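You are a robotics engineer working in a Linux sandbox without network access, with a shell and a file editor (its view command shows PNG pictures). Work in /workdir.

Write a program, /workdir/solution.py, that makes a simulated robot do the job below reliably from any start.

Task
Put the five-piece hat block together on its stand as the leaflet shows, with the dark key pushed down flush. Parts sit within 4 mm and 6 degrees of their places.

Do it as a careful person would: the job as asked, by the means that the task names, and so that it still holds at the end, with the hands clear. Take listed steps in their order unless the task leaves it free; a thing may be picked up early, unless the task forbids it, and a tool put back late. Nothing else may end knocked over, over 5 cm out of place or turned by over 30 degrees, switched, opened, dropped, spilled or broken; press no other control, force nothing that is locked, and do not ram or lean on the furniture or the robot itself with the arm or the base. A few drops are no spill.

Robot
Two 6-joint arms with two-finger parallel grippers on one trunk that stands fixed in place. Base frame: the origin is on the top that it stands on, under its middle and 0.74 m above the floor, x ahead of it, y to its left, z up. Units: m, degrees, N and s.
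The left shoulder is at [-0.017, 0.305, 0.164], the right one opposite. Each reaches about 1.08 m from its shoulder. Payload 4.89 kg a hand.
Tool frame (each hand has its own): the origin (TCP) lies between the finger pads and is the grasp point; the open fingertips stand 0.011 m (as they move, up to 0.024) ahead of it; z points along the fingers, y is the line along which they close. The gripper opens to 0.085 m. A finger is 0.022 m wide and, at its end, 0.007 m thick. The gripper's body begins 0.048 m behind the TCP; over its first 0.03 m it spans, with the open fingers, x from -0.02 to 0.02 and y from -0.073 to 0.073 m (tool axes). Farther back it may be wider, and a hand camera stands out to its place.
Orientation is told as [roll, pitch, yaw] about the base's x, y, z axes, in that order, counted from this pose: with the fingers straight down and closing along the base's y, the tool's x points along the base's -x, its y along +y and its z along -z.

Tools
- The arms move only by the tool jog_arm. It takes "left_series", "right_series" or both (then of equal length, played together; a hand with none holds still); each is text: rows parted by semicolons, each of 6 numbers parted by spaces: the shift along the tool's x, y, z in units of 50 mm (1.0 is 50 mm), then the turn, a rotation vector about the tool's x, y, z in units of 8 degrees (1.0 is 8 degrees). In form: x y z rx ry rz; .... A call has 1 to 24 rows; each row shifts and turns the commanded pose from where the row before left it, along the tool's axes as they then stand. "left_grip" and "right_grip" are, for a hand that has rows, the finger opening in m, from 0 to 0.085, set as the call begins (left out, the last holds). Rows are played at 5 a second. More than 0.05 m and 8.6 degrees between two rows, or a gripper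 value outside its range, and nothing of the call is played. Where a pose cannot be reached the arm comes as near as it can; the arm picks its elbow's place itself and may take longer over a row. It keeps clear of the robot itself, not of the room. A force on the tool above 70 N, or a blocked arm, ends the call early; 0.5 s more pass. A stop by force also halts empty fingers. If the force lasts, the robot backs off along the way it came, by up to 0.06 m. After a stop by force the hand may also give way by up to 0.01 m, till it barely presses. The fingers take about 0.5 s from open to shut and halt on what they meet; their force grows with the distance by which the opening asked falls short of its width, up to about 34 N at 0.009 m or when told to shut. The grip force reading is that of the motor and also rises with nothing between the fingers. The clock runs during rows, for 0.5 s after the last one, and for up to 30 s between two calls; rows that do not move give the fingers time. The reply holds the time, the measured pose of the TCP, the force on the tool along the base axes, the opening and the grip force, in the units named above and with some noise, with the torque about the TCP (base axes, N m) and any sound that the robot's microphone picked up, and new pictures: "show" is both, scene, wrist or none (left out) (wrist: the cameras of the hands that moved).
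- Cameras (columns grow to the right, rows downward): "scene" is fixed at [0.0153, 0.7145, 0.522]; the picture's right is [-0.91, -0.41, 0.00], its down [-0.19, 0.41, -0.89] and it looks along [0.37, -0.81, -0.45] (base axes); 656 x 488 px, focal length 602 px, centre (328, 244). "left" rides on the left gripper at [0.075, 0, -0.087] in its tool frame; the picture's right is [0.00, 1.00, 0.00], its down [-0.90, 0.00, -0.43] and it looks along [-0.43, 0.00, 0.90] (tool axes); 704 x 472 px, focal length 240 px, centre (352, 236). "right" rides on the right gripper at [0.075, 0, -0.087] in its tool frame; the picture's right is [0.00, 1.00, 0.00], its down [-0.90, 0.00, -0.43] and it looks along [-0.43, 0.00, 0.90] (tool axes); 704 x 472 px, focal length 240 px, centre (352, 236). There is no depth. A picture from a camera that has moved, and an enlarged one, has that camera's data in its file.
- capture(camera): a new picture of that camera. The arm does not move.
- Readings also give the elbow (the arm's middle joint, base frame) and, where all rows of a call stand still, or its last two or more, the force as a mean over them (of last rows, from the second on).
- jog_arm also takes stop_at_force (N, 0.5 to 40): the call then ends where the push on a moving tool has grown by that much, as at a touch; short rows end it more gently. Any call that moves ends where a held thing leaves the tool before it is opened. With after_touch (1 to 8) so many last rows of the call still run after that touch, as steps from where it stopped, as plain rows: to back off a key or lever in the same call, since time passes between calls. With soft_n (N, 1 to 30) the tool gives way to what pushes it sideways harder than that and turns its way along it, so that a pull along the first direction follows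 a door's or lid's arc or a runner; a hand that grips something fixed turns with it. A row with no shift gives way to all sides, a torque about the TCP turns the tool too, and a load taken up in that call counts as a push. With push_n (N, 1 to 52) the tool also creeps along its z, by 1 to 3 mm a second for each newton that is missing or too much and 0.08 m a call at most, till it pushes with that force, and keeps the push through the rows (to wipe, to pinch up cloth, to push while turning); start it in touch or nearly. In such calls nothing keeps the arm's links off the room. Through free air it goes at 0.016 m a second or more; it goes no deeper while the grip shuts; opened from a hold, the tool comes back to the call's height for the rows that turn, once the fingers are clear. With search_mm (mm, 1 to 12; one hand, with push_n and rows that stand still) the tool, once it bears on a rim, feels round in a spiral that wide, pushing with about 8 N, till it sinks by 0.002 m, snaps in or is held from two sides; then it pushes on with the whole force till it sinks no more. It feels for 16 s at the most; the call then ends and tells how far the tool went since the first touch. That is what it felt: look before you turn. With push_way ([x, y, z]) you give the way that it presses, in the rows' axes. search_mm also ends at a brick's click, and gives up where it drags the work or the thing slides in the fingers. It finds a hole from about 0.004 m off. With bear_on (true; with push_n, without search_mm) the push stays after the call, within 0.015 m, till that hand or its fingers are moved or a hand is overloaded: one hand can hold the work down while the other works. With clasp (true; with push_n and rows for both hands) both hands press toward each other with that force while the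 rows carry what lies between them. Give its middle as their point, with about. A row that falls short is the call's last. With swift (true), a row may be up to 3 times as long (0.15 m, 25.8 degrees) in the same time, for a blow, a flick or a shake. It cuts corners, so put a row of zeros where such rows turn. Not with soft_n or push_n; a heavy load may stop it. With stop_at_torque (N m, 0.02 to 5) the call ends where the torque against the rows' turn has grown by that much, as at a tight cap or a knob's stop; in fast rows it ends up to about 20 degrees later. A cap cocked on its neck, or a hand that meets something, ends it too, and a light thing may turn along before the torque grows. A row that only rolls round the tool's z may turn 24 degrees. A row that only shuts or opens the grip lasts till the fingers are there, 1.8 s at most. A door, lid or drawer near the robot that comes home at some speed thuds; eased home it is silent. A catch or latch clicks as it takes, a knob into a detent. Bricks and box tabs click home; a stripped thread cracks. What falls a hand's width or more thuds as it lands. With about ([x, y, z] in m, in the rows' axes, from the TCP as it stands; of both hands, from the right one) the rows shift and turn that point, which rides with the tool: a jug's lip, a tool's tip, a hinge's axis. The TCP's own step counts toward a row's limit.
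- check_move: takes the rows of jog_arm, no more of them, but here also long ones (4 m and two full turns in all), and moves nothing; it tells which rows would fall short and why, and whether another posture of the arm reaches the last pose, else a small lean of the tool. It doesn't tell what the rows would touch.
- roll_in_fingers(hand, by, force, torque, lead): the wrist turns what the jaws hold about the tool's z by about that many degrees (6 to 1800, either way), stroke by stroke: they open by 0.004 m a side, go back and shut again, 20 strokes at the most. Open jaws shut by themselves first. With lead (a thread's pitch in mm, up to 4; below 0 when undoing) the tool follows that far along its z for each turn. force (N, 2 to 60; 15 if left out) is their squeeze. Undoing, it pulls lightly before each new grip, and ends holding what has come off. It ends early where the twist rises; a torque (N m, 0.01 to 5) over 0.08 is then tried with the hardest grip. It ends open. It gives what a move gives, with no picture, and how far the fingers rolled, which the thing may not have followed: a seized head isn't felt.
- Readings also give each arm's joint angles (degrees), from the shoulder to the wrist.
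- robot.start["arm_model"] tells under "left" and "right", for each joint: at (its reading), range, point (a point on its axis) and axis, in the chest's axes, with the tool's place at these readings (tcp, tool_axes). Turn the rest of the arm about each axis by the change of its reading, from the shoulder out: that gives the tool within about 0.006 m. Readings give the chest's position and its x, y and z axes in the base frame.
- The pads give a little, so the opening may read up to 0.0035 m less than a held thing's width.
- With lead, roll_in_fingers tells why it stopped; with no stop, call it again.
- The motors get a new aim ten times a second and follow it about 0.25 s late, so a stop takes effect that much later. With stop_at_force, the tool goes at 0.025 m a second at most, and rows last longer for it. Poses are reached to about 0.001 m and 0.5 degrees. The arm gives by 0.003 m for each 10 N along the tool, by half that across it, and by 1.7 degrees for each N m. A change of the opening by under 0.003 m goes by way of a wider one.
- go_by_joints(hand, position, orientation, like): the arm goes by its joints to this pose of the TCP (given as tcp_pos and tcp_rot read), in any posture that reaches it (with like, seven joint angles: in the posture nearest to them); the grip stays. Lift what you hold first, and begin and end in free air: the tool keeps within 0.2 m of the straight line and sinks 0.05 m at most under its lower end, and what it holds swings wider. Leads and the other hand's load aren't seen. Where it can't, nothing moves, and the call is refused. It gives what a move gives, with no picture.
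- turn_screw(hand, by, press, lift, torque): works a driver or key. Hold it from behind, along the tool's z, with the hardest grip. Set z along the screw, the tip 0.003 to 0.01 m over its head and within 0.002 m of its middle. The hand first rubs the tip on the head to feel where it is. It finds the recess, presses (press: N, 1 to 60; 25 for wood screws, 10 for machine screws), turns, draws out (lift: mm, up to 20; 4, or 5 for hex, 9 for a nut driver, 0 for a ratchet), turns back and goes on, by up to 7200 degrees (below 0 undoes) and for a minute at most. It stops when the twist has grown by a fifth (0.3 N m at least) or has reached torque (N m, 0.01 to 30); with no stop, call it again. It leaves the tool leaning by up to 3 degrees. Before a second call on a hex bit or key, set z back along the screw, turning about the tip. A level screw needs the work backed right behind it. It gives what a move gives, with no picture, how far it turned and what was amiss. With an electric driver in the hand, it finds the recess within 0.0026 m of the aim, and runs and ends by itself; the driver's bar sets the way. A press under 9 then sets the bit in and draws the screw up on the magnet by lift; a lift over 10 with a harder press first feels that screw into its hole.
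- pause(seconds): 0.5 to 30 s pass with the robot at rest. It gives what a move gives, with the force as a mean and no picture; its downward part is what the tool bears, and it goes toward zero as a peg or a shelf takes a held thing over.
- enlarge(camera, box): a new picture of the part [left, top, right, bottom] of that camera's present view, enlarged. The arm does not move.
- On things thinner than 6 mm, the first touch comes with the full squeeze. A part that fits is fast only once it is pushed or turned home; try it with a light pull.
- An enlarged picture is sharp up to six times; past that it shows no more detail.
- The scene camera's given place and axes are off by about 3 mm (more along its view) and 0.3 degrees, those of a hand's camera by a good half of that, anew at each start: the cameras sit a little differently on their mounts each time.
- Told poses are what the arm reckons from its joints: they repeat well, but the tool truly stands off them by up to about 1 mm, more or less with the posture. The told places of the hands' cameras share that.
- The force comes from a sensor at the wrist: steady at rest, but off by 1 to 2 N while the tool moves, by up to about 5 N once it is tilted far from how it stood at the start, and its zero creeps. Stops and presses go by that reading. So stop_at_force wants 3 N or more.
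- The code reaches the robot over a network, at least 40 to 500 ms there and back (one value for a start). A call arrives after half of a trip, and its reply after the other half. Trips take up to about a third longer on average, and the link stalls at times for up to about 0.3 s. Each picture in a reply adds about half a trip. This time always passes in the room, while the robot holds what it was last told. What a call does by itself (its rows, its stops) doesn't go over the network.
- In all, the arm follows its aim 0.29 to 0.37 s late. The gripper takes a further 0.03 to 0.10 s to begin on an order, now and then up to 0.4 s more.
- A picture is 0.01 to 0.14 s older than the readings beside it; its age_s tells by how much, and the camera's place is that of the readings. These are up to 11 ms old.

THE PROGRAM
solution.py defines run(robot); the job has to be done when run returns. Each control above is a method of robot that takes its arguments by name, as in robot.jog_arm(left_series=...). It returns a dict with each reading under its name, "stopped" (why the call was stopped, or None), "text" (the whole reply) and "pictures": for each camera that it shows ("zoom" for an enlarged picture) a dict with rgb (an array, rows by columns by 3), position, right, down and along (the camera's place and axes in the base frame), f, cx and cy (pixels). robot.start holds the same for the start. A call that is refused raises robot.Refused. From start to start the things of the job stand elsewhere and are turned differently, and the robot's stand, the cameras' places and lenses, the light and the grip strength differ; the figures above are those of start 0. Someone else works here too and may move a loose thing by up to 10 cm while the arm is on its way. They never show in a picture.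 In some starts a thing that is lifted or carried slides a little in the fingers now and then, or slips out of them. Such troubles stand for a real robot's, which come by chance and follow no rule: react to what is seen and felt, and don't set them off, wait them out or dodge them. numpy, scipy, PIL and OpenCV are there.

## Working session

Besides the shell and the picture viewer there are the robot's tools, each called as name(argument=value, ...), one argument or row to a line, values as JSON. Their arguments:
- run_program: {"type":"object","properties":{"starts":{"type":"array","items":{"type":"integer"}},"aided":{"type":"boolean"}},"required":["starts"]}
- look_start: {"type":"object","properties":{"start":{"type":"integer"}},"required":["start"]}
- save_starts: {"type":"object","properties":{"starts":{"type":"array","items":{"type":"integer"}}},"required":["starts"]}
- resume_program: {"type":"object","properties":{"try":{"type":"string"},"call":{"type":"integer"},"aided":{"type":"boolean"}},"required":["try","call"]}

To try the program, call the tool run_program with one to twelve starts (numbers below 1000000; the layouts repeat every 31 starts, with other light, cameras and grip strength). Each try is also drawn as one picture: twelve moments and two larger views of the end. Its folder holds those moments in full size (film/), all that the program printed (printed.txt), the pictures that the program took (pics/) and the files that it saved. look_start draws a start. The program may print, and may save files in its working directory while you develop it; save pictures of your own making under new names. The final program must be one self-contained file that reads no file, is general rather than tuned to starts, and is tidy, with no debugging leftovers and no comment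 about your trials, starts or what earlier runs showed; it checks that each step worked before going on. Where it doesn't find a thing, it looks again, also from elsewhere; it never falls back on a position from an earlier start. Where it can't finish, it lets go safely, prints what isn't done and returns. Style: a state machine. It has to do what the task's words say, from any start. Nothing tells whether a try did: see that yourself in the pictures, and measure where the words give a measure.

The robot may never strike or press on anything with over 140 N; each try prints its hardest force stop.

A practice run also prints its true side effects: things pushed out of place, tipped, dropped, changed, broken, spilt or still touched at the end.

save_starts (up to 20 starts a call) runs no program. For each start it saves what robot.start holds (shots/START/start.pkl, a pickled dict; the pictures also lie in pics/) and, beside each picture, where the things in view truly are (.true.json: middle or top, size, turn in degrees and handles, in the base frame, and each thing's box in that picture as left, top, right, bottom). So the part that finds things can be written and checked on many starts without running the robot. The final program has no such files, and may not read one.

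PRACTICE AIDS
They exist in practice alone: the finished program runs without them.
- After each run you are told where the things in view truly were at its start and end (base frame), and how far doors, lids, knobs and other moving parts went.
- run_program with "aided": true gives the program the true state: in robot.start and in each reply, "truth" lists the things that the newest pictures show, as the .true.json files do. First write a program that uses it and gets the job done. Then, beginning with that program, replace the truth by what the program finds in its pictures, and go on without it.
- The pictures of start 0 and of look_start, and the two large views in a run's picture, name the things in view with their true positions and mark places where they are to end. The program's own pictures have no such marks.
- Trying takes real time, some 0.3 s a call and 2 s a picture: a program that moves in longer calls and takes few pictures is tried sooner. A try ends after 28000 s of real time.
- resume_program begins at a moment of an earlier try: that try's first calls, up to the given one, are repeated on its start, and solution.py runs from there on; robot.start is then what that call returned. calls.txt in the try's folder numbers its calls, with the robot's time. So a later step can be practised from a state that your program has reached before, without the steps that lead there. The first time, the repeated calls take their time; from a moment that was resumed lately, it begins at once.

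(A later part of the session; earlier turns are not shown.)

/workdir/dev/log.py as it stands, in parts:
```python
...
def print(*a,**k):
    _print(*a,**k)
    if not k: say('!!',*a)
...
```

```bash
cd /workdir && cat src/g_plan.py; cat dev/drop.py; cat dev/log.py; cat lg.sh
```

```text
# ---------------------------------------------------------------------------------------------
# Choosing how to take a part and put it down
# ---------------------------------------------------------------------------------------------

def pinch(point, heading, thickness, cost, roll=0):
    """A place where the fingers may pinch a part: the frame between them and its thickness there (given in mm)."""
    return pose_of(np.array(point) * MM) @ turn("zy", heading, roll) @ FINGERS_DOWN, thickness * MM, cost


BOTH_WAYS = (0, 180)
PINCHES = {
    PEG: [*(pinch((0, 0, z), heading, 16, cost) for z, cost in ((35, 0), (41, 1)) for heading in range(0, 360, 30)),
          *(pinch((0, 0, z), heading, 16, 0) for z in (30, 24, 18) for heading in range(0, 360, 90)),
          *(pinch((0, y, 24), 90 + way, 48, 9, roll) for y in (0, -5, 5) for way in BOTH_WAYS for roll in (90, -90))],
    COLLAR: [pinch((101 * cos, 87 * sin, z), np.degrees(np.arctan2(101 * sin, 87 * cos)) + 90 + way, 12,
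                   cost + abs(cos) / 2)
             for cos, sin, _ in oval(1, 1, 0, 12) for way in BOTH_WAYS for z, cost in ((15, 0), (19, 3))],
    SHORT: [pinch(point, heading + way, thickness, cost) for way in BOTH_WAYS for point, heading, thickness, cost in (
        ((58, 0, 80), 0, 43, 0), ((59, 0, 62), 0, 43, 0.5), ((61.5, 0, 78), 90, 59, 3.5), ((62.5, 0, 56), 90, 61, 3))],
    LONG: [pinch((x, 50, z), way, 56, cost + abs(x) / 4)
           for way in BOTH_WAYS for x in (0, -16, 16) for z, cost in ((71, 0), (78, 1))],
    KEY: [pinch((0, 0, z), heading + way, thickness, cost + extra)
          for way in BOTH_WAYS for z, cost in ((84, 0), (58, 0.5))
          for heading, thickness, extra in ((90, 63, 0), (0, 54, 3))],
}
LEANS = {PEG: (*range(-70, 71, 10), -90, 90), COLLAR: (0,), LONG: range(-40, 41, 10),
         SHORT: range(-110, 111, 10), KEY: range(-110, 111, 10)}
LIFTS = [UP] + [unit(turn("z", heading)[:3, 0] + slope * UP) for slope in (1.2, 0.4) for heading in range(0, 360, 45)]

# The way into a seat, as offsets (mm) in the seat's frame: it begins in free air, the part is
# aimed at the second point, and it is lowered by touch from the last.
ENTRIES = {
    PEG: [(0, 0, 59), (0, 0, 32), (0, 0, 27)],
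    COLLAR: [(0, 0, 50), (0, 0, 16), (0, 0, 9)],
    SHORT: [(-5, 0, 50), (-5, 0, 26), (-4, 0, 3), (0.3, 0, 3)],
    LONG: [(0, 25, 50), (0, 8, 26), (0, 0.4, 21)],
    KEY: [(0, 0, 140), (0, 0, 118), (0, 0, 113)],
}
SET_DOWN = (50, 16, 10)
TABLE_SIDE = 0.5                        # nothing is put farther out than this
LET_GO_ABOVE = {KEY: 0.04}              # the fingers cannot follow it all the way
DEEP_ENOUGH = {PEG: 0.012, KEY: 0.08}   # from this height above its seat it cannot go astray


@dataclass(eq=False)
class Transfer:
    """How one arm takes a part to a seat on the stand, or with no seat to a free spot."""
    arm: Arm
    part: Part
    twin: np.ndarray
    grasp: np.ndarray           # the part's pose in the tool frame
    thickness: float
    goal: np.ndarray
    seat: np.ndarray
    cost: float
    opening: float = None
    hover: np.ndarray = None
    lifted: np.ndarray = None
    origin: np.ndarray = None
    berth: np.ndarray = None    # where the other arm waits
    given_up: bool = False

    @property
    def pick(self):
        return self.part.pose @ self.twin @ inverse(self.grasp)

    def entry(self, grasp):
        """The tool's poses on the way in."""
        if self.seat is None:
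            return [shift(z=height * MM) @ self.goal @ inverse(grasp) for height in SET_DOWN]
        return [self.goal @ pose_of(np.array(offset) * MM) @ inverse(grasp) for offset in ENTRIES[self.part.shape]]


def steepness(tools):
    """How far the fingers are from pointing straight down."""
    return np.degrees(np.arccos(-tools[..., 2, 2].clip(-1, 1)))


def transfers(arm, part, goals):
    """All ways to take the part to one of the goals (pose, seat), the easiest first."""
    shape, options = part.shape, []
    if shape is PEG:    # it is round: roll its frame so that the y axis is level
        part.pose = part.pose @ turn("z", np.degrees(np.arctan2(part.pose[2, 1], part.pose[2, 0])))
    depths = (8, 3, 0) if shape is PEG and 20 < tilt_of(part.pose) < 160 else (8,)  # of the fingertips beyond the pinch
    grips = itertools.product(shape.twins, PINCHES[shape], LEANS[shape], depths)
    for twin, (frame, thickness, cost), lean, beyond in grips:
        grasp = inverse(frame @ turn("y", lean) @ shift(z=beyond * MM - fingertip(thickness)))
        pick = part.pose @ twin @ inverse(grasp)
        if steepness(pick) > 76 or abs(pick[2, 1]) > (0.35 if shape is PEG else 0.8):
            continue
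        fit_for_seat = frame[2, 3] > 0.032 if shape is PEG else abs(lean) <= 30 and frame[2, 3] > shape.height - 0.045
        for goal, seat in goals:
            steep = max(steepness(pick), steepness(goal @ inverse(grasp)))
            if steep < 76 and (seat is None or fit_for_seat):
                effort = cost + steep / 10 + (8 - beyond) / 3 + abs(pick[2, 1]) * (8 if shape is PEG else 4)
                options.append(Transfer(arm, part, twin, grasp, thickness, goal, seat, effort))
    if not options:
        return []
    picks = arm.model.joints([option.pick for option in options])
    places = arm.model.joints([option.goal @ inverse(option.grasp) for option in options])
    margin = np.min([picks - JOINT_LOW, JOINT_HIGH - picks, places - JOINT_LOW, JOINT_HIGH - places], (0, 2))
    for option, pick, place, spare in zip(options, picks, places, margin):
        option.cost += np.abs(pick - place).max() / 100 + np.abs(pick - arm.joints).max() / 400 + max(0, 15 - spare) / 8
        option.cost += 2 * arm.misses_near(option.pick)
    options = [option for option, spare in zip(options, margin) if spare > 2 and arm.misses_near(option.pick) < 2]
    return sorted(options, key=lambda option: option.cost)


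def way_up(cell, arm, pose, part, grasp, width, slack):
    """The pose in free air to which the hand can draw a part that it has just gripped, or None."""
    loaded = {"width": width, "holding": (part, grasp)}
    skin = apply(pose @ grasp, part.shape.skin)
    beneath = [thing for thing in cell.besides(part) if thing.distance(skin) < 0.004]
    for way in LIFTS:
        lifted = cell.backed_off(arm, pose, way, (0.045, 0.08, 0.13, 0.17), slack=slack + 0.004, **loaded)
        start, resting_on = (pose, beneath) if way is UP else (shift(z=0.003) @ pose, ())
        if lifted is not None and cell.line_is_free(arm, start, lifted, slack=0, resting_on=resting_on, **loaded):
            return lifted
    return None


def can_take(cell, option, slack):
    """Whether the hand gets to the part, round it and away with it; if so, notes how."""
    arm, part, pick = option.arm, option.part, option.pick
    near = min(slack, max(part.lowest, 0.0) / 2 + 0.0015) if part.shape in (PEG, COLLAR) else slack
    if not cell.is_free(arm, arm.model.joints(pick), slack=near, width=option.thickness, touching=[part]):
        return False
    for spare, slant in itertools.product((0.026, 0.014, 0.009), (0, -35, 35)):
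        option.opening = min(WIDE_OPEN, option.thickness + spare)
        hand = carried_balls(pick, hand_balls(option.opening))[0]
        if part.distance(hand[:, :3], hand[:, 3]) < 0.0025:
            continue
        back, width = -(pick @ turn("y", slant))[:3, 2], option.opening
        hover = cell.backed_off(arm, pick, back, (0.07, 0.1, 0.14, 0.18), width=width, slack=slack + 0.004)
        if hover is not None and cell.line_is_free(arm, hover, pick, touching=[part], width=width, slack=near):
            option.hover, option.lifted = hover, way_up(cell, arm, pick, part, option.grasp, option.thickness, slack)
            return option.lifted is not None and cell.route(arm, arm.model.joints(hover)[0], width=width, slack=slack)
    return False


def can_put(cell, option, grasp):
    """Whether the hand gets the part into its goal and can let go there."""
    arm, part, entry = option.arm, option.part, option.entry(grasp)
    last = option.goal @ inverse(grasp)
    if option.seat is not None:
        last = shift(z=LET_GO_ABOVE.get(part.shape, 0.003)) @ last
    elif arm.load:      # it never sits in the fingers quite as was planned
        last = shift(z=0.003) @ last
    fixed = [thing for thing in cell.things if thing.seat is not None or thing.shape in FLAT_ON_TABLE]
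    how = {"slack": 0.001, "width": option.thickness + 0.012, "holding": (part, grasp)}
    return (cell.is_free(arm, arm.model.joints(entry[0]), slack=0.01, width=option.thickness, holding=(part, grasp))
            and cell.line_is_free(arm, entry[1], last, resting_on=fixed, **how)
            and cell.line_is_free(arm, entry[0], entry[1], resting_on=fixed, **how)
            and cell.line_is_free(arm, last, last @ shift(z=-0.07), resting_on=cell.things, **how))


def plan_transfer(cell, arm, part, goals, useful=lambda option: True):
    """The easiest transfer that is free from end to end and leads on, or None."""
    options, useless = transfers(arm, part, goals), set()
    for slack in (0.008, 0.003):
        taken, failures = {}, 0
        for option in options:
            if id(option.grasp) not in taken:
                taken[id(option.grasp)] = option if can_take(cell, option, slack) else None
            first = taken[id(option.grasp)]
            if first is None or id(option.goal) in useless or not can_put(cell, option, option.grasp):
                continue
            option.opening, option.hover, option.lifted = first.opening, first.hover, first.lifted
            lifted, gate = arm.model.joints([option.lifted, option.entry(option.grasp)[0]])
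            if cell.route(arm, gate, start=lifted, width=option.thickness, holding=(part, option.grasp), slack=slack):
                if useful(option):
                    return option
                useless.add(id(option.goal))
            failures += 1
            if failures == 10:
                break
    return None


# The stroke that stands a piece up, as (angle, depth in mm) for each row. The depth loads the arm
# like a spring. Past 30 degrees the piece skids on the table, and the hand has to follow briskly.
STROKE = [(0, 5), (0, 9), *((angle, 9) for angle in range(0, 31, 5)), (45, 14), (60, 19), (66, 20)]


@dataclass(eq=False)
class Tipping:
    """How one arm stands up a long piece that lies on its side, which is too wide to be gripped.

    The fingertips press on its upper side, close to its foot, and roll it over the edge below.
    """
    arm: Arm
    part: Part
    side: int                   # which way round the hand is
    lag: float                  # how far the hand leans toward the crown at first
    opening: float = 0.036
    hover: np.ndarray = None
    berth: np.ndarray = None

    @property
    def sense(self):
        """1 if the piece lies on its flat side, -1 if on its round one."""
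        return np.sign(self.part.pose[2, 1])

    @property
    def upright(self):
        return pose_of(0.024 * self.part.pose[:3, 2]) @ self.rolled(90)

    def rolled(self, angle):
        edge = shift(y=0.051 - 0.029 * self.sense)
        return self.part.pose @ edge @ turn("x", -self.sense * angle) @ inverse(edge)

    def tool(self, angle, depth=0.0):
        """The tool's pose when the piece has rolled so far, with the fingertips so deep in its side."""
        x, z = self.side * UP, np.array([0, -self.sense, 0])
        spot = shift(y=0.050 + (0.028 - depth) * self.sense, z=0.0095)
        corner = shift(x=0.011 * self.side, z=fingertip(self.opening))
        attitude = turn("x", self.sense * (self.lag + 0.58 * angle)) @ pose_of(axes=np.stack([x, np.cross(z, x), z], 1))
        return self.rolled(angle) @ spot @ attitude @ inverse(corner)

    def stroke(self, touch=0.0):
        return [self.tool(angle, touch + depth * MM) for angle, depth in STROKE]


@dataclass(eq=False)
class Shove:
    """How one arm slides a part over the table, out of a corner or off what props it up."""
    arm: Arm
    part: Part
    way: np.ndarray
    distance: float
    opening: float
    touch: np.ndarray           # the tool's pose as the fingers meet the part
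    hover: np.ndarray = None
    berth: np.ndarray = None

    def tool(self, travel):
        return pose_of(self.way * travel) @ self.touch

    def rise(self, travel):
        return [shift(z=height) @ self.tool(travel) for height in (0, 0.015, 0.04, 0.07)]


def path_is_free(cell, move, path):
    """Whether the hand can get to the first of these poses and go through the others."""
    joints = move.arm.model.joints(path)
    move.hover = path[0]
    return (cell.is_free(move.arm, joints, slack=0.002, width=move.opening, touching=[move.part])
            and np.abs(np.diff(joints, axis=0)).max() < 30
            and cell.route(move.arm, joints[0], slack=0.008, width=move.opening))


def roll_for(cell, arm, part, level):
    """A tipping for which there is room, onto a level place if that is asked for, or None."""
    others = [thing for thing in cell.besides(part) if thing.shape is not PIECE_BOARD]
    for lag, side in itertools.product((5, 15, 28), (1, -1)):
        tipping = Tipping(arm, part, side, lag)
        if level and ground_under(cell, apply(tipping.upright, LONG.skin)) is None:
            return None
        swept = np.vstack([apply(shift(z=0.006) @ pose, LONG.skin) for pose in (tipping.rolled(60), tipping.upright)])
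        if any(thing.distance(swept) < 0.003 for thing in others):
            return None
        path = [shift(z=0.06) @ tipping.tool(0), *tipping.stroke()]
        if path_is_free(cell, tipping, path + [path[-1] @ shift(z=-back) for back in (0.03, 0.06, 0.09)]):
            return tipping
    return None


def slides(cell, part):
    """The ways and distances that the part could slide, as (room gained, way, distance), the best first."""
    skin, others, found = apply(shift(z=0.004) @ part.pose, part.shape.skin), cell.besides(part), []
    limits = [min(0.001, thing.distance(skin) - 0.002) for thing in others]

    def comfort(points):
        level = ground_under(cell, points[points[:, 2] < points[:, 2].min() + 0.012]) is not None
        room = min(room_round(cell, part, points), np.hypot(*points[:, :2].T).min() - 0.1)
        return room + 0.03 * level + 0.03 * in_working_area(points)

    axis = unit(part.pose[:3, 2 if 45 < tilt_of(part.pose) < 135 else 0] * (1, 1, 0))
    for heading in range(0, 360, 180 if part.shape is PEG else 30):     # pushed sideways, the peg would roll away
        way = apply(turn("z", heading), axis)
        for distance in np.arange(0.015, 0.14, 0.015):
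            moved = skin + way * distance
            if any(thing.distance(moved) < limit for thing, limit in zip(others, limits)):
                break
            if distance > 0.02 and in_working_area(moved):
                gain = comfort(moved) - comfort(skin)
                found.append((distance / 8 + 0.01 * bool(heading % 90) - gain, gain, way, distance))
    return [slide[1:] for slide in sorted(found, key=lambda slide: slide[0])]


def shove_along(cell, arm, part, way, distance):
    """A shove of the part that the hand has room for, or None."""
    heights = (0.005,) if part.shape is PEG else (0.016, 0.034, 0.054)
    openings = {LONG: (WIDE_OPEN, 0.03, 0), PEG: (0,)}.get(part.shape, (0.03, 0))
    for height, opening, side in itertools.product(heights, openings, (1, -1)):
        place = part.centre * (1, 1, 0) + UP * (part.lowest + height + fingertip(opening))
        axes = np.stack([side * way, side * np.cross(way, UP), -UP], 1)
        poses = [pose_of(place - way * back, axes) for back in np.arange(0.14, 0, -0.002)]
        descending = carried_balls([shift(z=-0.015 * k) for k in range(4)], hand_balls(opening)).reshape(-1, 4)
        hands = zip(poses, carried_balls(poses, descending))
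        touch = next((pose for pose, hand in hands if part.distance(hand[:, :3], hand[:, 3]) < 0), None)
        if touch is not None:
            shove = Shove(arm, part, way, distance, opening, touch)
            stroke = map(shove.tool, np.linspace(0, distance, 12))
            if path_is_free(cell, shove, [*shove.rise(-0.012)[::-1], *stroke, *shove.rise(distance - 0.02)]):
                return shove
    return None


def first_of(moves):
    return next(filter(None, moves), None)


def plan_shove(cell, arm, part):
    """A shove that leaves more room round the part, or None."""
    return first_of(shove_along(cell, arm, part, *slide) for gain, *slide in slides(cell, part) if gain > 0.005)


def plan_tipping(cell, arm, part):
    """The next move in standing up a long piece: the roll, or a shove to where it can be rolled."""
    def shoves():
        for _, way, distance in slides(cell, part):
            with supposing({part: pose_of(way * distance) @ part.pose}):
                leads_on = roll_for(cell, arm, part, level=True)
            yield leads_on and shove_along(cell, arm, part, way, distance)

    return roll_for(cell, arm, part, level=True) or first_of(shoves()) or roll_for(cell, arm, part, level=False)


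def lies_flat(part):
    return part.shape is LONG and abs(part.pose[2, 1]) > 0.97


def from_shoulders(points):
    """How far each point is from the upright axis of the nearer shoulder."""
    return np.hypot(points[:, 0] - SHOULDER[0], np.abs(points[:, 1]) + SHOULDER[1])


def in_working_area(points):
    """Whether the points are well on the table, and not close by a shoulder."""
    inside = (np.abs(points[:, 1]) < TABLE_SIDE) & (points[:, 0] > 0.03) & (points[:, 0] < 0.7)
    return inside.all() and from_shoulders(points).min() > 0.2


def room_round(cell, part, skin):
    """How far these points of the part are from the nearest other thing that stands up from the table."""
    return min(thing.distance(skin, within=0.07) for thing in cell.besides(part) if thing.shape not in BOARDS)


def levelled(axes):
    """The nearest attitude in which one of the three axes is vertical."""
    most = np.abs(axes[2]).argmax()
    return pose_of(axes=Rotation.align_vectors([UP], [axes[:, most] * np.sign(axes[2, most])])[0].as_matrix() @ axes)


def ground_under(cell, points):
    """The height of the level place that lies under all the points, or None if a board's edge is there."""
    boards = [thing for thing in cell.besides(None) if thing.shape in BOARDS]
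    outside = [(np.abs(apply(inverse(board.pose), points)[:, :2]) - board.shape.corners[:, :2].max(0)).max(1)
               for board in boards]
    if any(edge.max() > -0.006 and edge.min() < 0.008 for edge in outside):
        return None
    return BOARD * any(edge.max() < 0 for edge in outside)


def free_spots(cell, part, attitude, count=30):
    """Goals at which the part could rest in this attitude on a level place, with room all round."""
    rest = attitude @ pose_of(-part.shape.centre)
    rest = shift(z=-apply(rest, part.shape.corners)[:, 2].min()) @ rest
    spots = []
    for x, y, heading in cell.random.uniform((0.12, -0.47, 0), (0.62, 0.47, 360), (900, 3)):
        pose = shift(x, y) @ turn("z", heading) @ rest
        corners = apply(pose, part.shape.corners)
        if np.abs(corners[:, 1]).max() > TABLE_SIDE or from_shoulders(corners).min() < 0.225:
            continue
        ground = ground_under(cell, corners[corners[:, 2] < BOARD + 0.002])
        if ground is None:
            continue
        pose = shift(z=ground) @ pose
        skin = apply(pose, part.shape.skin)
        sockets = [COLLAR_BOARD.solids[-1].distance(apply(inverse(thing.pose), skin)).min()
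                   for thing in cell.besides(part) if thing.shape is COLLAR_BOARD]
        room = room_round(cell, part, skin)
        if min([room, *sockets]) > 0.02:
            spots.append((np.linalg.norm(apply(pose, part.shape.centre) - part.centre) / 10 - room, pose))
    spots.sort(key=lambda spot: spot[0] + cell.random.uniform(0, 0.04))
    return [(pose, None) for _, pose in spots[:count]]


@contextmanager
def supposing(poses):
    """For the time being, think of the parts as being at these poses, or as gone."""
    real = {part: (part.pose, part.seat) for part in poses}
    for part, pose in poses.items():
        part.pose, part.seat = pose, None
    try:
        yield
    finally:
        for part, (pose, seat) in real.items():
            part.pose, part.seat = pose, seat
# ---- dev: let parts fall on the way, to exercise the recovery
import zlib
_DR={}
_travel=Arm.travel
def _dtravel(self,route):
    if 'rng' not in _DR:
        _DR['rng']=np.random.default_rng(zlib.crc32(self.robot.start['pictures']['left']['rgb'].tobytes())); _DR['n']=0; _DR['done']=set()
    rng=_DR['rng']
    if not self.load or _DR['n']>=3 or id(self.load) in _DR['done'] or rng.random()>{PEG:.3,COLLAR:.3,SHORT:.4,LONG:.55,KEY:.7}[self.load.shape]:
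        if self.load: _DR['done'].add(id(self.load))
        return _travel(self,route)
    _DR['n']+=1; _DR['done'].add(id(self.load))
    L=np.r_[0,np.cumsum([np.abs(b-a).max() for a,b in zip(route,route[1:])])]; s=rng.uniform(.1,.97)*L[-1]
    k=np.searchsorted(L,s)-1; at=route[k]+(route[k+1]-route[k])*(s-L[k])/(L[k+1]-L[k])
    _travel(self,[*route[:k+1],at])
    say('!! DROP',self.load.shape.name,(self.load.centre*1000).round(),'lowest %.0f'%(self.load.lowest*1000),'call',len(CALLS)-1)
    d=route[k+1]-at; d*=min(1,4/np.abs(d).max())
    self.play(list(self.model.tool([at+d*f for f in (.33,.66,1)])),grip=self.width+0.02)
    self.rest(3,grip=0)
    raise Setback('injected drop')
Arm.travel=_dtravel
# ---- dev logging
import pickle,time,functools,warnings
warnings.filterwarnings('ignore',message='Gimbal')
LOG=[]; FITS=[]; T0=time.time()
def _wrap(owner,name,after,before=None):
    f=getattr(owner,name) if not isinstance(owner,dict) else owner[name]
    @functools.wraps(f)
    def g(*a,**k):
        b=before(*a,**k) if before else None
        r=f(*a,**k); after(r,b,*a,**k); return r
    owner.__setitem__(name,g) if isinstance(owner,dict) else setattr(owner,name,g)
def _v(r,b,self,picture,balls,hand,mount): self.index=len(LOG); LOG.append((dict(picture,mount=mount),balls))
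_wrap(View,'__init__',_v)
def P(T):
    e=Rotation.from_matrix(T[:3,:3]).as_euler('xyz',degrees=True)
    return '(%.1f %.1f %.1f|%.1f %.1f %.1f)'%(*(T[:3,3]*1000),*e)
OUT=open('log.txt','w')
def say(*a): print(*a,file=OUT,flush=True)
QUIET=[0]
def _fb(freedom,views,others=(),*a,**k): return [p.pose for p in freedom],[(o.shape.name,o.pose) for o in others if o not in freedom]
def _f(r,b,freedom,views,others=(),*a,**k):
    if QUIET[0]==2: CONF.extend('%s%.2f/%.1f'%(p.shape.name[:3],r[p][0],r[p][1]/p.shape.radius) for p in r if r[p][1]>2*p.shape.radius)
    if QUIET[0]: return
    FITS.append(dict(views=[v.index for v in views],parts=[(p.shape.name,s,p.pose,freedom[p]) for p,s in zip(freedom,b[0])],others=b[1],k={n:v for n,v in k.items() if n!='riders'}))
    say('  fit#%d'%(len(FITS)-1),[v.index for v in views])
    for p,s in zip(freedom,b[0]):
        d=twist_between(s,p.pose,p.shape.centre)
        say('     %-6s q%.2f/%.2f'%(p.shape.name[:6],*r[p]),P(p.pose),'c',(p.centre*1000).round(1),'d',(d[:3]*1000).round(1),np.degrees(d[3:]).round(1))
_wrap(globals(),'fit',_f,_fb)
def _sb(*a,**k): QUIET[0]=1; return time.process_time()
def _s(r,b,self,shape,*a):
    QUIET[0]=0; say('  search',shape.name,len(self.views),None if r[0] is None else '%s %s m%.2f'%(P(r[0]),(apply(r[0],shape.centre)*1000).round(),r[1]),'%.1fs'%(time.process_time()-b))
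_wrap(Search,'best',_s,_sb)
def _sl(r,b,part,tool,view,others):
    QUIET[0]=0; d=twist_between(inverse(tool)@part.pose,inverse(tool)@r,apply(inverse(part.pose),tool[:3,3]))
    if np.abs(d[:3]).max()>0.002 or np.abs(d[3:]).max()>0.03: say('  SLID',(d[:3]*1000).round(1),np.degrees(d[3:]).round(1),'%.1fs'%(time.process_time()-b))
_wrap(globals(),'slid_pose',_sl,_sb)
_fit=fit
def _cb(self,views): QUIET[0]=2; CONF.clear(); FITS.append(dict(views=[v.index for v in views],parts=[],others=[(o.shape.name,o.pose) for o in self.known],k={}))
def _c(r,b,*a): QUIET[0]=0; say('  confirm#%d'%(len(FITS)-1),[t.shape.name for t in r],' '.join(CONF))
CONF=[]
_wrap(Job,'unseen',_c,_cb)
_print=print
def print(*a,**k):
    _print(*a,**k)
    if not k: say('!!',*a)
def _p(r,b,self,poses,grip=None,**o):
    if r or o or grip is not None: say('    play',self.hand,len(poses),o,'' if grip is None else 'grip %.3f'%grip,'->',r,'tcp',(self.pose[:3,3]*1000).round(1),'miss',((self.pose[:3,3]-poses[-1][:3,3])*1000).round(1),'F',self.force,'w',self.width)
_wrap(Arm,'play',_p)
def _pl(r,b,cell,arm,part,goals,*a): say('  plan',arm.hand,part.shape.name,len(goals),None if r is None else ('seat' if r.seat is not None else 'spot',P(r.pick),P(r.goal),'cost %.1f'%r.cost,r.opening),'%.1fs'%(time.process_time()-b))
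_wrap(globals(),'plan_transfer',_pl,lambda *a:time.process_time())
for _n in [n for n in 'look_again review find prepare choose approach take carry put release press check recover finish tip_up shove'.split() if hasattr(Job,n)]:
    _wrap(Job,_n,lambda *a,**k:None,lambda self,_n=_n:say('== %s  real %.0fs cpu %.0fs'%(_n,time.time()-T0,time.process_time())))
CALLS=[]
class Spy:
    def __init__(s,robot): s._r=robot; s.start=robot.start; s.Refused=robot.Refused; CALLS.append(('start',{},s._slim(robot.start)))
    def _slim(s,r):
        r=dict(r); r.pop('text',None)
        r['pictures']={c:dict(p,rgb=cv2.imencode('.png',p['rgb'])[1]) for c,p in r.get('pictures',{}).items()}
        return r
    def __getattr__(s,name):
        def call(**k):
            try: r=getattr(s._r,name)(**k)
            except s.Refused as e: CALLS.append((name,k,str(e))); raise
            CALLS.append((name,k,s._slim(r)))
            if isinstance(r,dict) and r.get('sound'): say('    sound at call',len(CALLS)-1,r['sound'])
            return r
        return call
def _pp(r,b,self,poses,grip=None,**o):
    if r and 'as much as was asked' not in r: say('    call',len(CALLS)-1,'joints',self.joints)
_wrap(Arm,'play',_pp)
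def _mark(self,n):
    t=self.transfer
    say('   at call',len(CALLS)-1)
    if n=='tip_up': say('TIP',t.arm.hand,t.side,t.lag,t.part.pose.round(5).tolist())
for _n in 'tip_up take put press recover choose'.split():
    _wrap(Job,_n,lambda *a,**k:None,lambda self,_n=_n:_mark(self,_n))
_run=run
def run(robot):
    try: _run(Spy(robot))
    except Exception:
        import traceback; say(traceback.format_exc()); _print('CRASH',traceback.format_exc()[-150:])
    finally:
        for p,b in LOG: p['rgb']=cv2.imencode('.png',p['rgb'])[1]
        pickle.dump((LOG,FITS),open('views.pkl','wb')); pickle.dump(CALLS,open('calls.pkl','wb'))

def _cal(r,b,self,views): say('  mounts',*[(twist_between(np.eye(4),a.mount)*np.repeat([1000,57.3],3)).round(1) for a in self.cell.arms])
_wrap(Job,'calibrate',_cal)
#!/bin/bash
sed -e 's/stopped in row \([0-9]*\) ([a-z]* hand): the force on the tool changed by as much as was asked; the commanded pose now lies on the row.s line, as far along as the tool got/TOUCH@\1/' -e "s/'stop_at_force'/saf/" -e 's/ c \[[^]]*\]//' -e 's/  */ /g' runs/$1/log.txt
```

```bash
cd /workdir && cat build.py; ls runs | tail -14; ./lg.sh 035_start177 | grep -n -E "^!!|^==|search" | tail -70
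```

```text
import sys,glob
# build.py [dev files...] -> solution.py ; lib.py always holds the plain concatenation
src=''.join(open(f).read() for f in sorted(glob.glob('/workdir/src/*.py')))
open('/workdir/lib.py','w').write(src)
if sys.argv[1:]!=['lib']:
    open('/workdir/solution.py','w').write(src+''.join('\n\n'+open(f).read() for f in sys.argv[1:]))
034_start168
034_start169
035_start170
035_start171
035_start172
035_start173
035_start174
035_start175
035_start176
035_start177
035_start178
035_start179
035_start183
035_start185
132:== put real 1005s cpu 76s
143:== release real 1049s cpu 78s
145:== check real 1054s cpu 78s
155:== choose real 1092s cpu 79s
157:== prepare real 1092s cpu 79s
164:== approach real 1127s cpu 80s
169:== take real 1138s cpu 80s
173:== carry real 1150s cpu 80s
174:!! DROP short piece [234. 71. 152.] lowest 96 call 310
177:!! Setback: injected drop
179:== recover real 1162s cpu 80s
180:!! The short piece is not where it was.
183:== review real 1167s cpu 80s
185:== find real 1199s cpu 82s
186: search short piece 4 (296.5 69.4 30.2|0.1 -0.4 178.0) [234. 72. 86.] m0.50 1.2s
187:== check real 1237s cpu 85s
196:!! The short piece is not quite in its place.
198:== choose real 1267s cpu 86s
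200:== prepare real 1267s cpu 86s
205:== approach real 1296s cpu 87s
210:== take real 1306s cpu 87s
214:== carry real 1318s cpu 87s
216:== put real 1322s cpu 87s
228:== release real 1352s cpu 88s
230:== check real 1355s cpu 88s
241:== choose real 1381s cpu 89s
243:== prepare real 1382s cpu 89s
250:== approach real 1419s cpu 90s
255:== take real 1429s cpu 91s
259:== carry real 1442s cpu 91s
261:== put real 1454s cpu 91s
273:== release real 1486s cpu 92s
275:== check real 1490s cpu 92s
287:== choose real 1509s cpu 93s
289:== prepare real 1509s cpu 93s
296:== approach real 1529s cpu 94s
301:== take real 1537s cpu 94s
305:== carry real 1550s cpu 94s
307:== put real 1567s cpu 95s
318:== release real 1602s cpu 96s
320:== check real 1607s cpu 96s
333:== choose real 1633s cpu 97s
335:== prepare real 1633s cpu 97s
340:== approach real 1656s cpu 98s
345:== take real 1667s cpu 98s
349:== carry real 1681s cpu 98s
350:!! DROP long piece [337. -80. 137.] lowest 81 call 548
353:!! Setback: injected drop
355:== recover real 1696s cpu 98s
356:!! The long piece is not where it was.
359:== review real 1702s cpu 98s
361:== find real 1732s cpu 100s
362: search long piece 4 (345.8 -72.5 -21.1|60.8 -0.5 -172.6) [343. -50. 50.] m0.25 1.3s
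363: search long piece 3 (344.8 -62.8 -16.1|52.0 -0.4 -170.9) [343. -51. 58.] m0.48 1.0s
365:== choose real 1800s cpu 104s
394:!! There is no way to take the long piece.
395:== look_again real 1808s cpu 111s
399:== find real 1841s cpu 112s
401:== choose real 1841s cpu 112s
430:!! There is no way to take the long piece.
431:== look_again real 1848s cpu 118s
435:== find real 1873s cpu 119s
437:== choose real 1873s cpu 119s
466:!! There is no way to take the long piece.
467:== look_again real 1881s cpu 126s
471:== find real 1906s cpu 127s
473:== choose real 1906s cpu 127s
502:!! There is no way to take the long piece.
503:== finish real 1913s cpu 134s
504:!! Not done, still to be put in place: long piece, key.
```

```bash
cd /workdir && cat t19.py; cat t9.py; cat par.sh; cat t2.py
```

```text
from t18 import *
import collections
def job_of(run,layout):
    robot=fake.Fake(layout); C=pickle.load(open(f'runs/{run}/calls.pkl','rb')); r=[c[2] for c in C if isinstance(c[2],dict) and 'left_tcp_pos' in c[2]][-1]
    job=Job(robot); robot.job=job; T=scene_of(run)
    for th in job.cell.things:
        m=[p for p in T if p.shape is th.shape]
        if m: th.pose=m[0].pose; T.remove(m[0])
    for a in job.cell.arms:
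        a.read(r); robot.T[a.hand]=a.pose
    robot.r.update({k:v for k,v in r.items() if k!='pictures'})
    job.cell.ceiling=0
    for p in job.parts:
        if job.in_place(p): p.seat=inverse(job.stand.pose)@p.pose
    return job
if __name__=='__main__':
    job=job_of('024_start97',4); cell=job.cell; L,R=cell.arms; print(L.joints,R.joints)
    print('range',cell.base_turn(R,R.joints[0],-60),cell.base_turn(R,R.joints[0],80),[cell.berth(R,p) for p in (OWN_SIDE,TURNED_BACK)])
    key=job.parts[-1]; short=job.due[0]
    import inspect
    why=collections.Counter()
    def tracer(f,e,a):
        if f.f_code.co_name!='is_free': return None
        def local(f,e,a):
            if e=='return' and not a:
                t=f.f_locals.get('thing'); line=open('lib.py').read().split('\n')[f.f_lineno-2].strip()[:70]
                why[(f.f_back.f_code.co_name,line,t.shape.name if t and 'thing' in line or 'nearest' in line else '')]+=1
            return local
        return local
    for part in (key,short):
      goals=free_spots(cell,part,np.eye(4))
      for arm in cell.arms:
        with arm.supposed_at(cell.berth(arm)), cell.other(arm).supposed_at(cell.berth(cell.other(arm))):
            O=list({id(o.grasp):o for o in transfers(arm,part,goals)}.values()); why.clear()
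            sys.settrace(tracer); ok=[o for o in O if can_take(cell,o,0.003)]; sys.settrace(None)
            print(part.shape.name,arm.hand,len(O),len(ok))
            for k,v in why.most_common(9): print('   ',v,k)
"""runs the state machine from sampled drop scenes, with my physics model for pushes; seeing is stubbed"""
from drops import *
class PF(fake.Fake):
    W=None; live=False
    def jog_arm(s,**k):
        if not s.live: return super().jog_arm(**k)
        h=[h for h in HANDS if h+'_series' in k][0]; W=s.W; s.r['stopped']=None
        if h+'_grip' in k: s.r[h+'_width']=k[h+'_grip']
        W.fingers(s.r[h+'_width']); cmd=W.aim; f0=W.force.copy(); saf=k.get('stop_at_force'); creep=0
        for r in (np.array(r.split(),float) for r in k[h+'_series'].split(';')):
            nxt=cmd@pose_of(r[:3]*.05,Rotation.from_rotvec(r[3:]*8,degrees=True).as_matrix()); d=gap(cmd,nxt)[0]
            n=int(max(.2,d/.025 if saf else 0)/.02)
            for p in straight(cmd,nxt,n):
                if 'push_n' in k: creep+=.02*.002*(k['push_n']+W.force@p[:3,2])
                W.aim=p@shift(z=creep); W.step(.02,True); s.peak=max(s.peak,np.linalg.norm(W.force))
                if saf and np.linalg.norm(W.force-f0)>saf or np.linalg.norm(W.force)>70: s.r['stopped']='force'; break
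            if s.r['stopped']: break
            cmd=nxt
        W.step(.3,True); T=W.get(W.n); s.T[h]=T; s.r[h+'_contact_force']=W.force.copy()
        if not k.get('bear_on'): W.aim=T
        s.r[h+'_tcp_pos']=T[:3,3]; s.r[h+'_tcp_rot']=Rotation.from_matrix((T@inverse(FINGERS_DOWN))[:3,:3]).as_euler('xyz',degrees=True)
        s.r[h+'_joint angles']=np.insert(np.nan_to_num(Kinematics(h).joints(T)[0]),2,0)
        return dict(s.r)
class Done(Exception): pass
def attempt(n,i,new,verbose=False):
    robot=PF(n); job=Job(robot); cell=job.cell; robot.job=job; out=[]; ims=[]; robot.peak=0
    for th,(p,s) in zip(cell.things,new): th.pose,th.seat=p,s
    W=robot.W=world(new); target=cell.things[i]; cell.ceiling=0
    absent=[t for t in cell.things if t.pose is None]
    for arm in cell.arms:
        T=arm.model.tool(cell.berth(arm))[0]; robot.T[arm.hand]=T; arm.pose=T; arm.joints=arm.model.joints(T)[0]; arm.rest(1)
    def sync():
        for j,t in enumerate(cell.things):
            if t not in absent and not (t.shape is PEG and t.seat is not None): t.pose=W.get(j)
        if job.parts[0].seat is not None: job.parts[0].pose=job.stand.pose@job.parts[0].seat
    def find():
        sync()
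        if target.seat is not None or job.in_place(target,2.5): raise Done
        return job.choose
    def check():
        if target.seat is not None: raise Done
        return job.choose
    job.check=check
    job.find=job.review=find; job.inspect=lambda *a:True; job.looks_changed=lambda *a:False
    def live(name):
        f=getattr(job,name)
        def g():
            arm=job.transfer.arm; W.set(W.n,arm.pose); W.aim=arm.pose; W.force=np.zeros(3); W.fingers(arm.width); robot.live=True; part=job.transfer.part
            try: return f()
            finally:
                robot.live=False; W.set(W.n,shift(z=2)); W.aim=shift(z=2); W.settle(); sync(); out.append('%s>%.0f'%(name[:3],tilt_of(part.pose))); ims.append(sketch(cell.things)) if verbose else 0
        setattr(job,name,g)
    for name in ('tip_up','shove'): live(name)
    take=job.take
    def t():
        tr=job.transfer; out.append('%s:%s%s'%(tr.part.shape.name[:3],tr.arm.hand[0],'' if tr.seat is not None else '*' if tilt_of(tr.goal)<5 else '~'))
        if tr.part is target and tr.seat is not None: raise Done
        return take()
    release=job.release
    def r():
        nxt=release(); tr=job.transfer; j=cell.things.index(tr.part)
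        if tr.part.shape is PEG and tr.seat is not None: W.peg(True); W.set(j,shift(3,3,-.73))
        else: W.set(j,tr.part.pose)
        W.settle(); sync(); ims.append(sketch(cell.things)) if verbose else 0
        return nxt
    job.take,job.release=t,r; lib.print=lambda *a:out.append('['+' '.join(map(str,a))[:50]+']')
    if verbose: ims.append(sketch(cell.things))
    t0=time.time(); tilt=tilt_of(target.pose); low=target.lowest; ok=False
    touch=[o.shape.name[:5] for o in cell.besides(target) if o.distance(apply(target.pose,target.shape.points))<.002]
    if target.shape is KEY and any(p.seat is None for p in job.parts[:-1]): return None,'early key',ims
    if low<-.1: return None,'%s off the table'%target.shape.name,ims
    import signal
    def alarm(*a): raise TimeoutError
    signal.signal(signal.SIGALRM,alarm); signal.alarm(int(os.environ.get('LIM',60)))
    try:
        job.run(); ok=target.seat is not None
    except Done: ok=True
    except TimeoutError: out.append('TIMEOUT')
    signal.alarm(0)
    moved=[(t.shape.name,round(gap(t.pose,p)[0]*1000)) for t,(p,s) in zip(cell.things,new) if p is not None and t.shape in FLAT_ON_TABLE and gap(t.pose,p)[0]>.01]
    return ok,'%s t%.0f y%+.1f z%.0f %s | %s %s F%.0f %.0fs'%(target.shape.name[:5],tilt,new[i][0][2,1],low*1000,','.join(touch),' '.join(out),moved or '',robot.peak,time.time()-t0),ims
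if __name__=='__main__':
    S=pickle.load(open(sys.argv[1],'rb')); ks=eval(sys.argv[2]); allims=[]
    for k in ks:
        if k>=len(S): break
        ok,txt,ims=attempt(*S[k][:3],verbose=len(sys.argv)>3); print(k,'L%d'%S[k][0],{True:'ok',False:'FAIL',None:'--'}[ok],txt,flush=True); allims+=ims
    if allims: sheet(allims,cols=4)
#!/bin/bash
# par.sh FILE LIST : two workers
(timeout 560 python3 t9.py $1 "list($2)[0::2]" > v/a0.txt 2>&1 &) ; timeout 560 python3 t9.py $1 "list($2)[1::2]" > v/a1.txt 2>&1; while pgrep -f t9.py >/dev/null; do sleep 1; done; cat v/a0.txt v/a1.txt | sort -n -s | cut -c1-250
# runs the whole state machine offline: true poses, kinematic robot, seeing stubbed out
import sys,time,os
os.environ['OMP_NUM_THREADS']='1'; os.environ['OPENBLAS_NUM_THREADS']='1'
from ds import *
import fake,lib
FIX=json.load(open('/workdir/fix.json'))
def scene(s):
    T=truth_parts(s)
    for name,c,e in FIX.get(str(s),[]):
        m=[p for p in T if p.shape.name==name]; p=min(m,key=lambda p:np.linalg.norm(p.centre*1000-c)) if m else None
        if p is None or np.linalg.norm(p.centre*1000-c)>30: p=Part(SHAPES[name]); T.append(p)
        else: c=p.centre*1000
        R=turn('xyz',*e); p.pose=pose_of(np.array(c)/1000-apply(R,p.shape.centre))@R
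    for p in T:
        if p.shape in (SHORT,LONG,KEY,PEG) and p.lowest<0: p.pose=shift(z=-p.lowest)@p.pose
    return T
class V:
    def __init__(s,arm): s.eye=(arm.pose@CAMERA)[:3,3]
    def shows(s,p): return np.ones(len(p),bool)
def stub(m):
    m.fit=lambda freedom,*a,**k:{p:(0.8,1.0) for p in freedom}
    m.Cell.picture=lambda self,arm,around=None:V(arm)
    m.slid_pose=lambda part,*a:part.pose
stub(lib)
def trial(s,T=None):
    robot=fake.Fake(s); job=Job(robot); job.calibrated=True; cell=job.cell; T=T or scene(s); robot.job=job; out=[]
    for th in cell.things:
        m=[p for p in T if p.shape is th.shape]
        if m: th.pose=m[0].pose; T.remove(m[0])
    if job.leaflet.pose is None: job.leaflet.pose=shift(0.6,0.06)
    job.parts=[p for p in job.parts if p.pose is not None]; cell.things=[p for p in cell.things if p.pose is not None]
    for arm in cell.arms: arm.rise(0.33)
    take=job.take
    def t():
        tr=job.transfer; out.append('%s:%s%s%.0f'%(tr.part.shape.name[:3],tr.arm.hand[0],'' if tr.seat is not None else '*' if tilt_of(tr.goal)<5 else '~',tr.cost)); return take()
    tip=job.tip_up
    def tp():
        tr=job.transfer; out.append('tip:%s'%tr.arm.hand[0]); tr.arm.play([tr.tool(0,-.03),*tr.stroke()]); tr.arm.line(tr.arm.pose@shift(z=-.09)); tr.part.pose=tr.upright; return job.choose
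    job.tip_up=tp
    def sh():
        tr=job.transfer; out.append('shove'); tr.part.pose=pose_of(tr.way*tr.distance)@tr.part.pose; return job.choose
    job.shove=sh
    job.take=t; lib.print=lambda *a:out.append('['+' '.join(map(str,a))[:60]+']') if 'together' not in a[0] else None
    t0=time.time(); job.run(); print(s,' '.join(out),'%.0fs %d calls'%(time.time()-t0,robot.calls),flush=True); return job
if __name__=='__main__':
    for s in map(int,sys.argv[1:]) if sys.argv[1:] else range(31): trial(s)
```

```bash
cd /workdir && ls runs/035_start177 runs/035_start177/film | head -40; python3 - <<'E'
from PIL import Image
import glob
ims=[]
for s in (177,171,173,172):
    f=sorted(glob.glob(f'runs/035_start{s}/film/*'))
    print(f[-3:],Image.open(f[-1]).size)
    ims.append(Image.open(f[-1]).convert('RGB'))
w,h=ims[0].size
M=Image.new('RGB',(2*w,2*h))
for k,i in enumerate(ims): M.paste(i.resize((w,h)),(k%2*w,k//2*h))
M.save('v/m.png')
E
```

```text
runs/035_start177:
calls.pkl
calls.txt
film
film.png
log.txt
pics
printed.txt
solution.py
views.pkl

runs/035_start177/film:
00_0s.png
01_38s.png
02_90s.png
03_143s.png
04_209s.png
05_294s.png
06_371s.png
07_511s.png
08_708s.png
09_926s.png
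10_1032s.png
11_1202s.png
['runs/035_start177/film/09_926s.png', 'runs/035_start177/film/10_1032s.png', 'runs/035_start177/film/11_1202s.png'] (640, 400)
['runs/035_start171/film/09_977s.png', 'runs/035_start171/film/10_1144s.png', 'runs/035_start171/film/11_1295s.png'] (640, 400)
['runs/035_start173/film/09_1033s.png', 'runs/035_start173/film/10_1212s.png', 'runs/035_start173/film/11_1401s.png'] (640, 400)
['runs/035_start172/film/09_1458s.png', 'runs/035_start172/film/10_1710s.png', 'runs/035_start172/film/11_2075s.png'] (640, 400)
```

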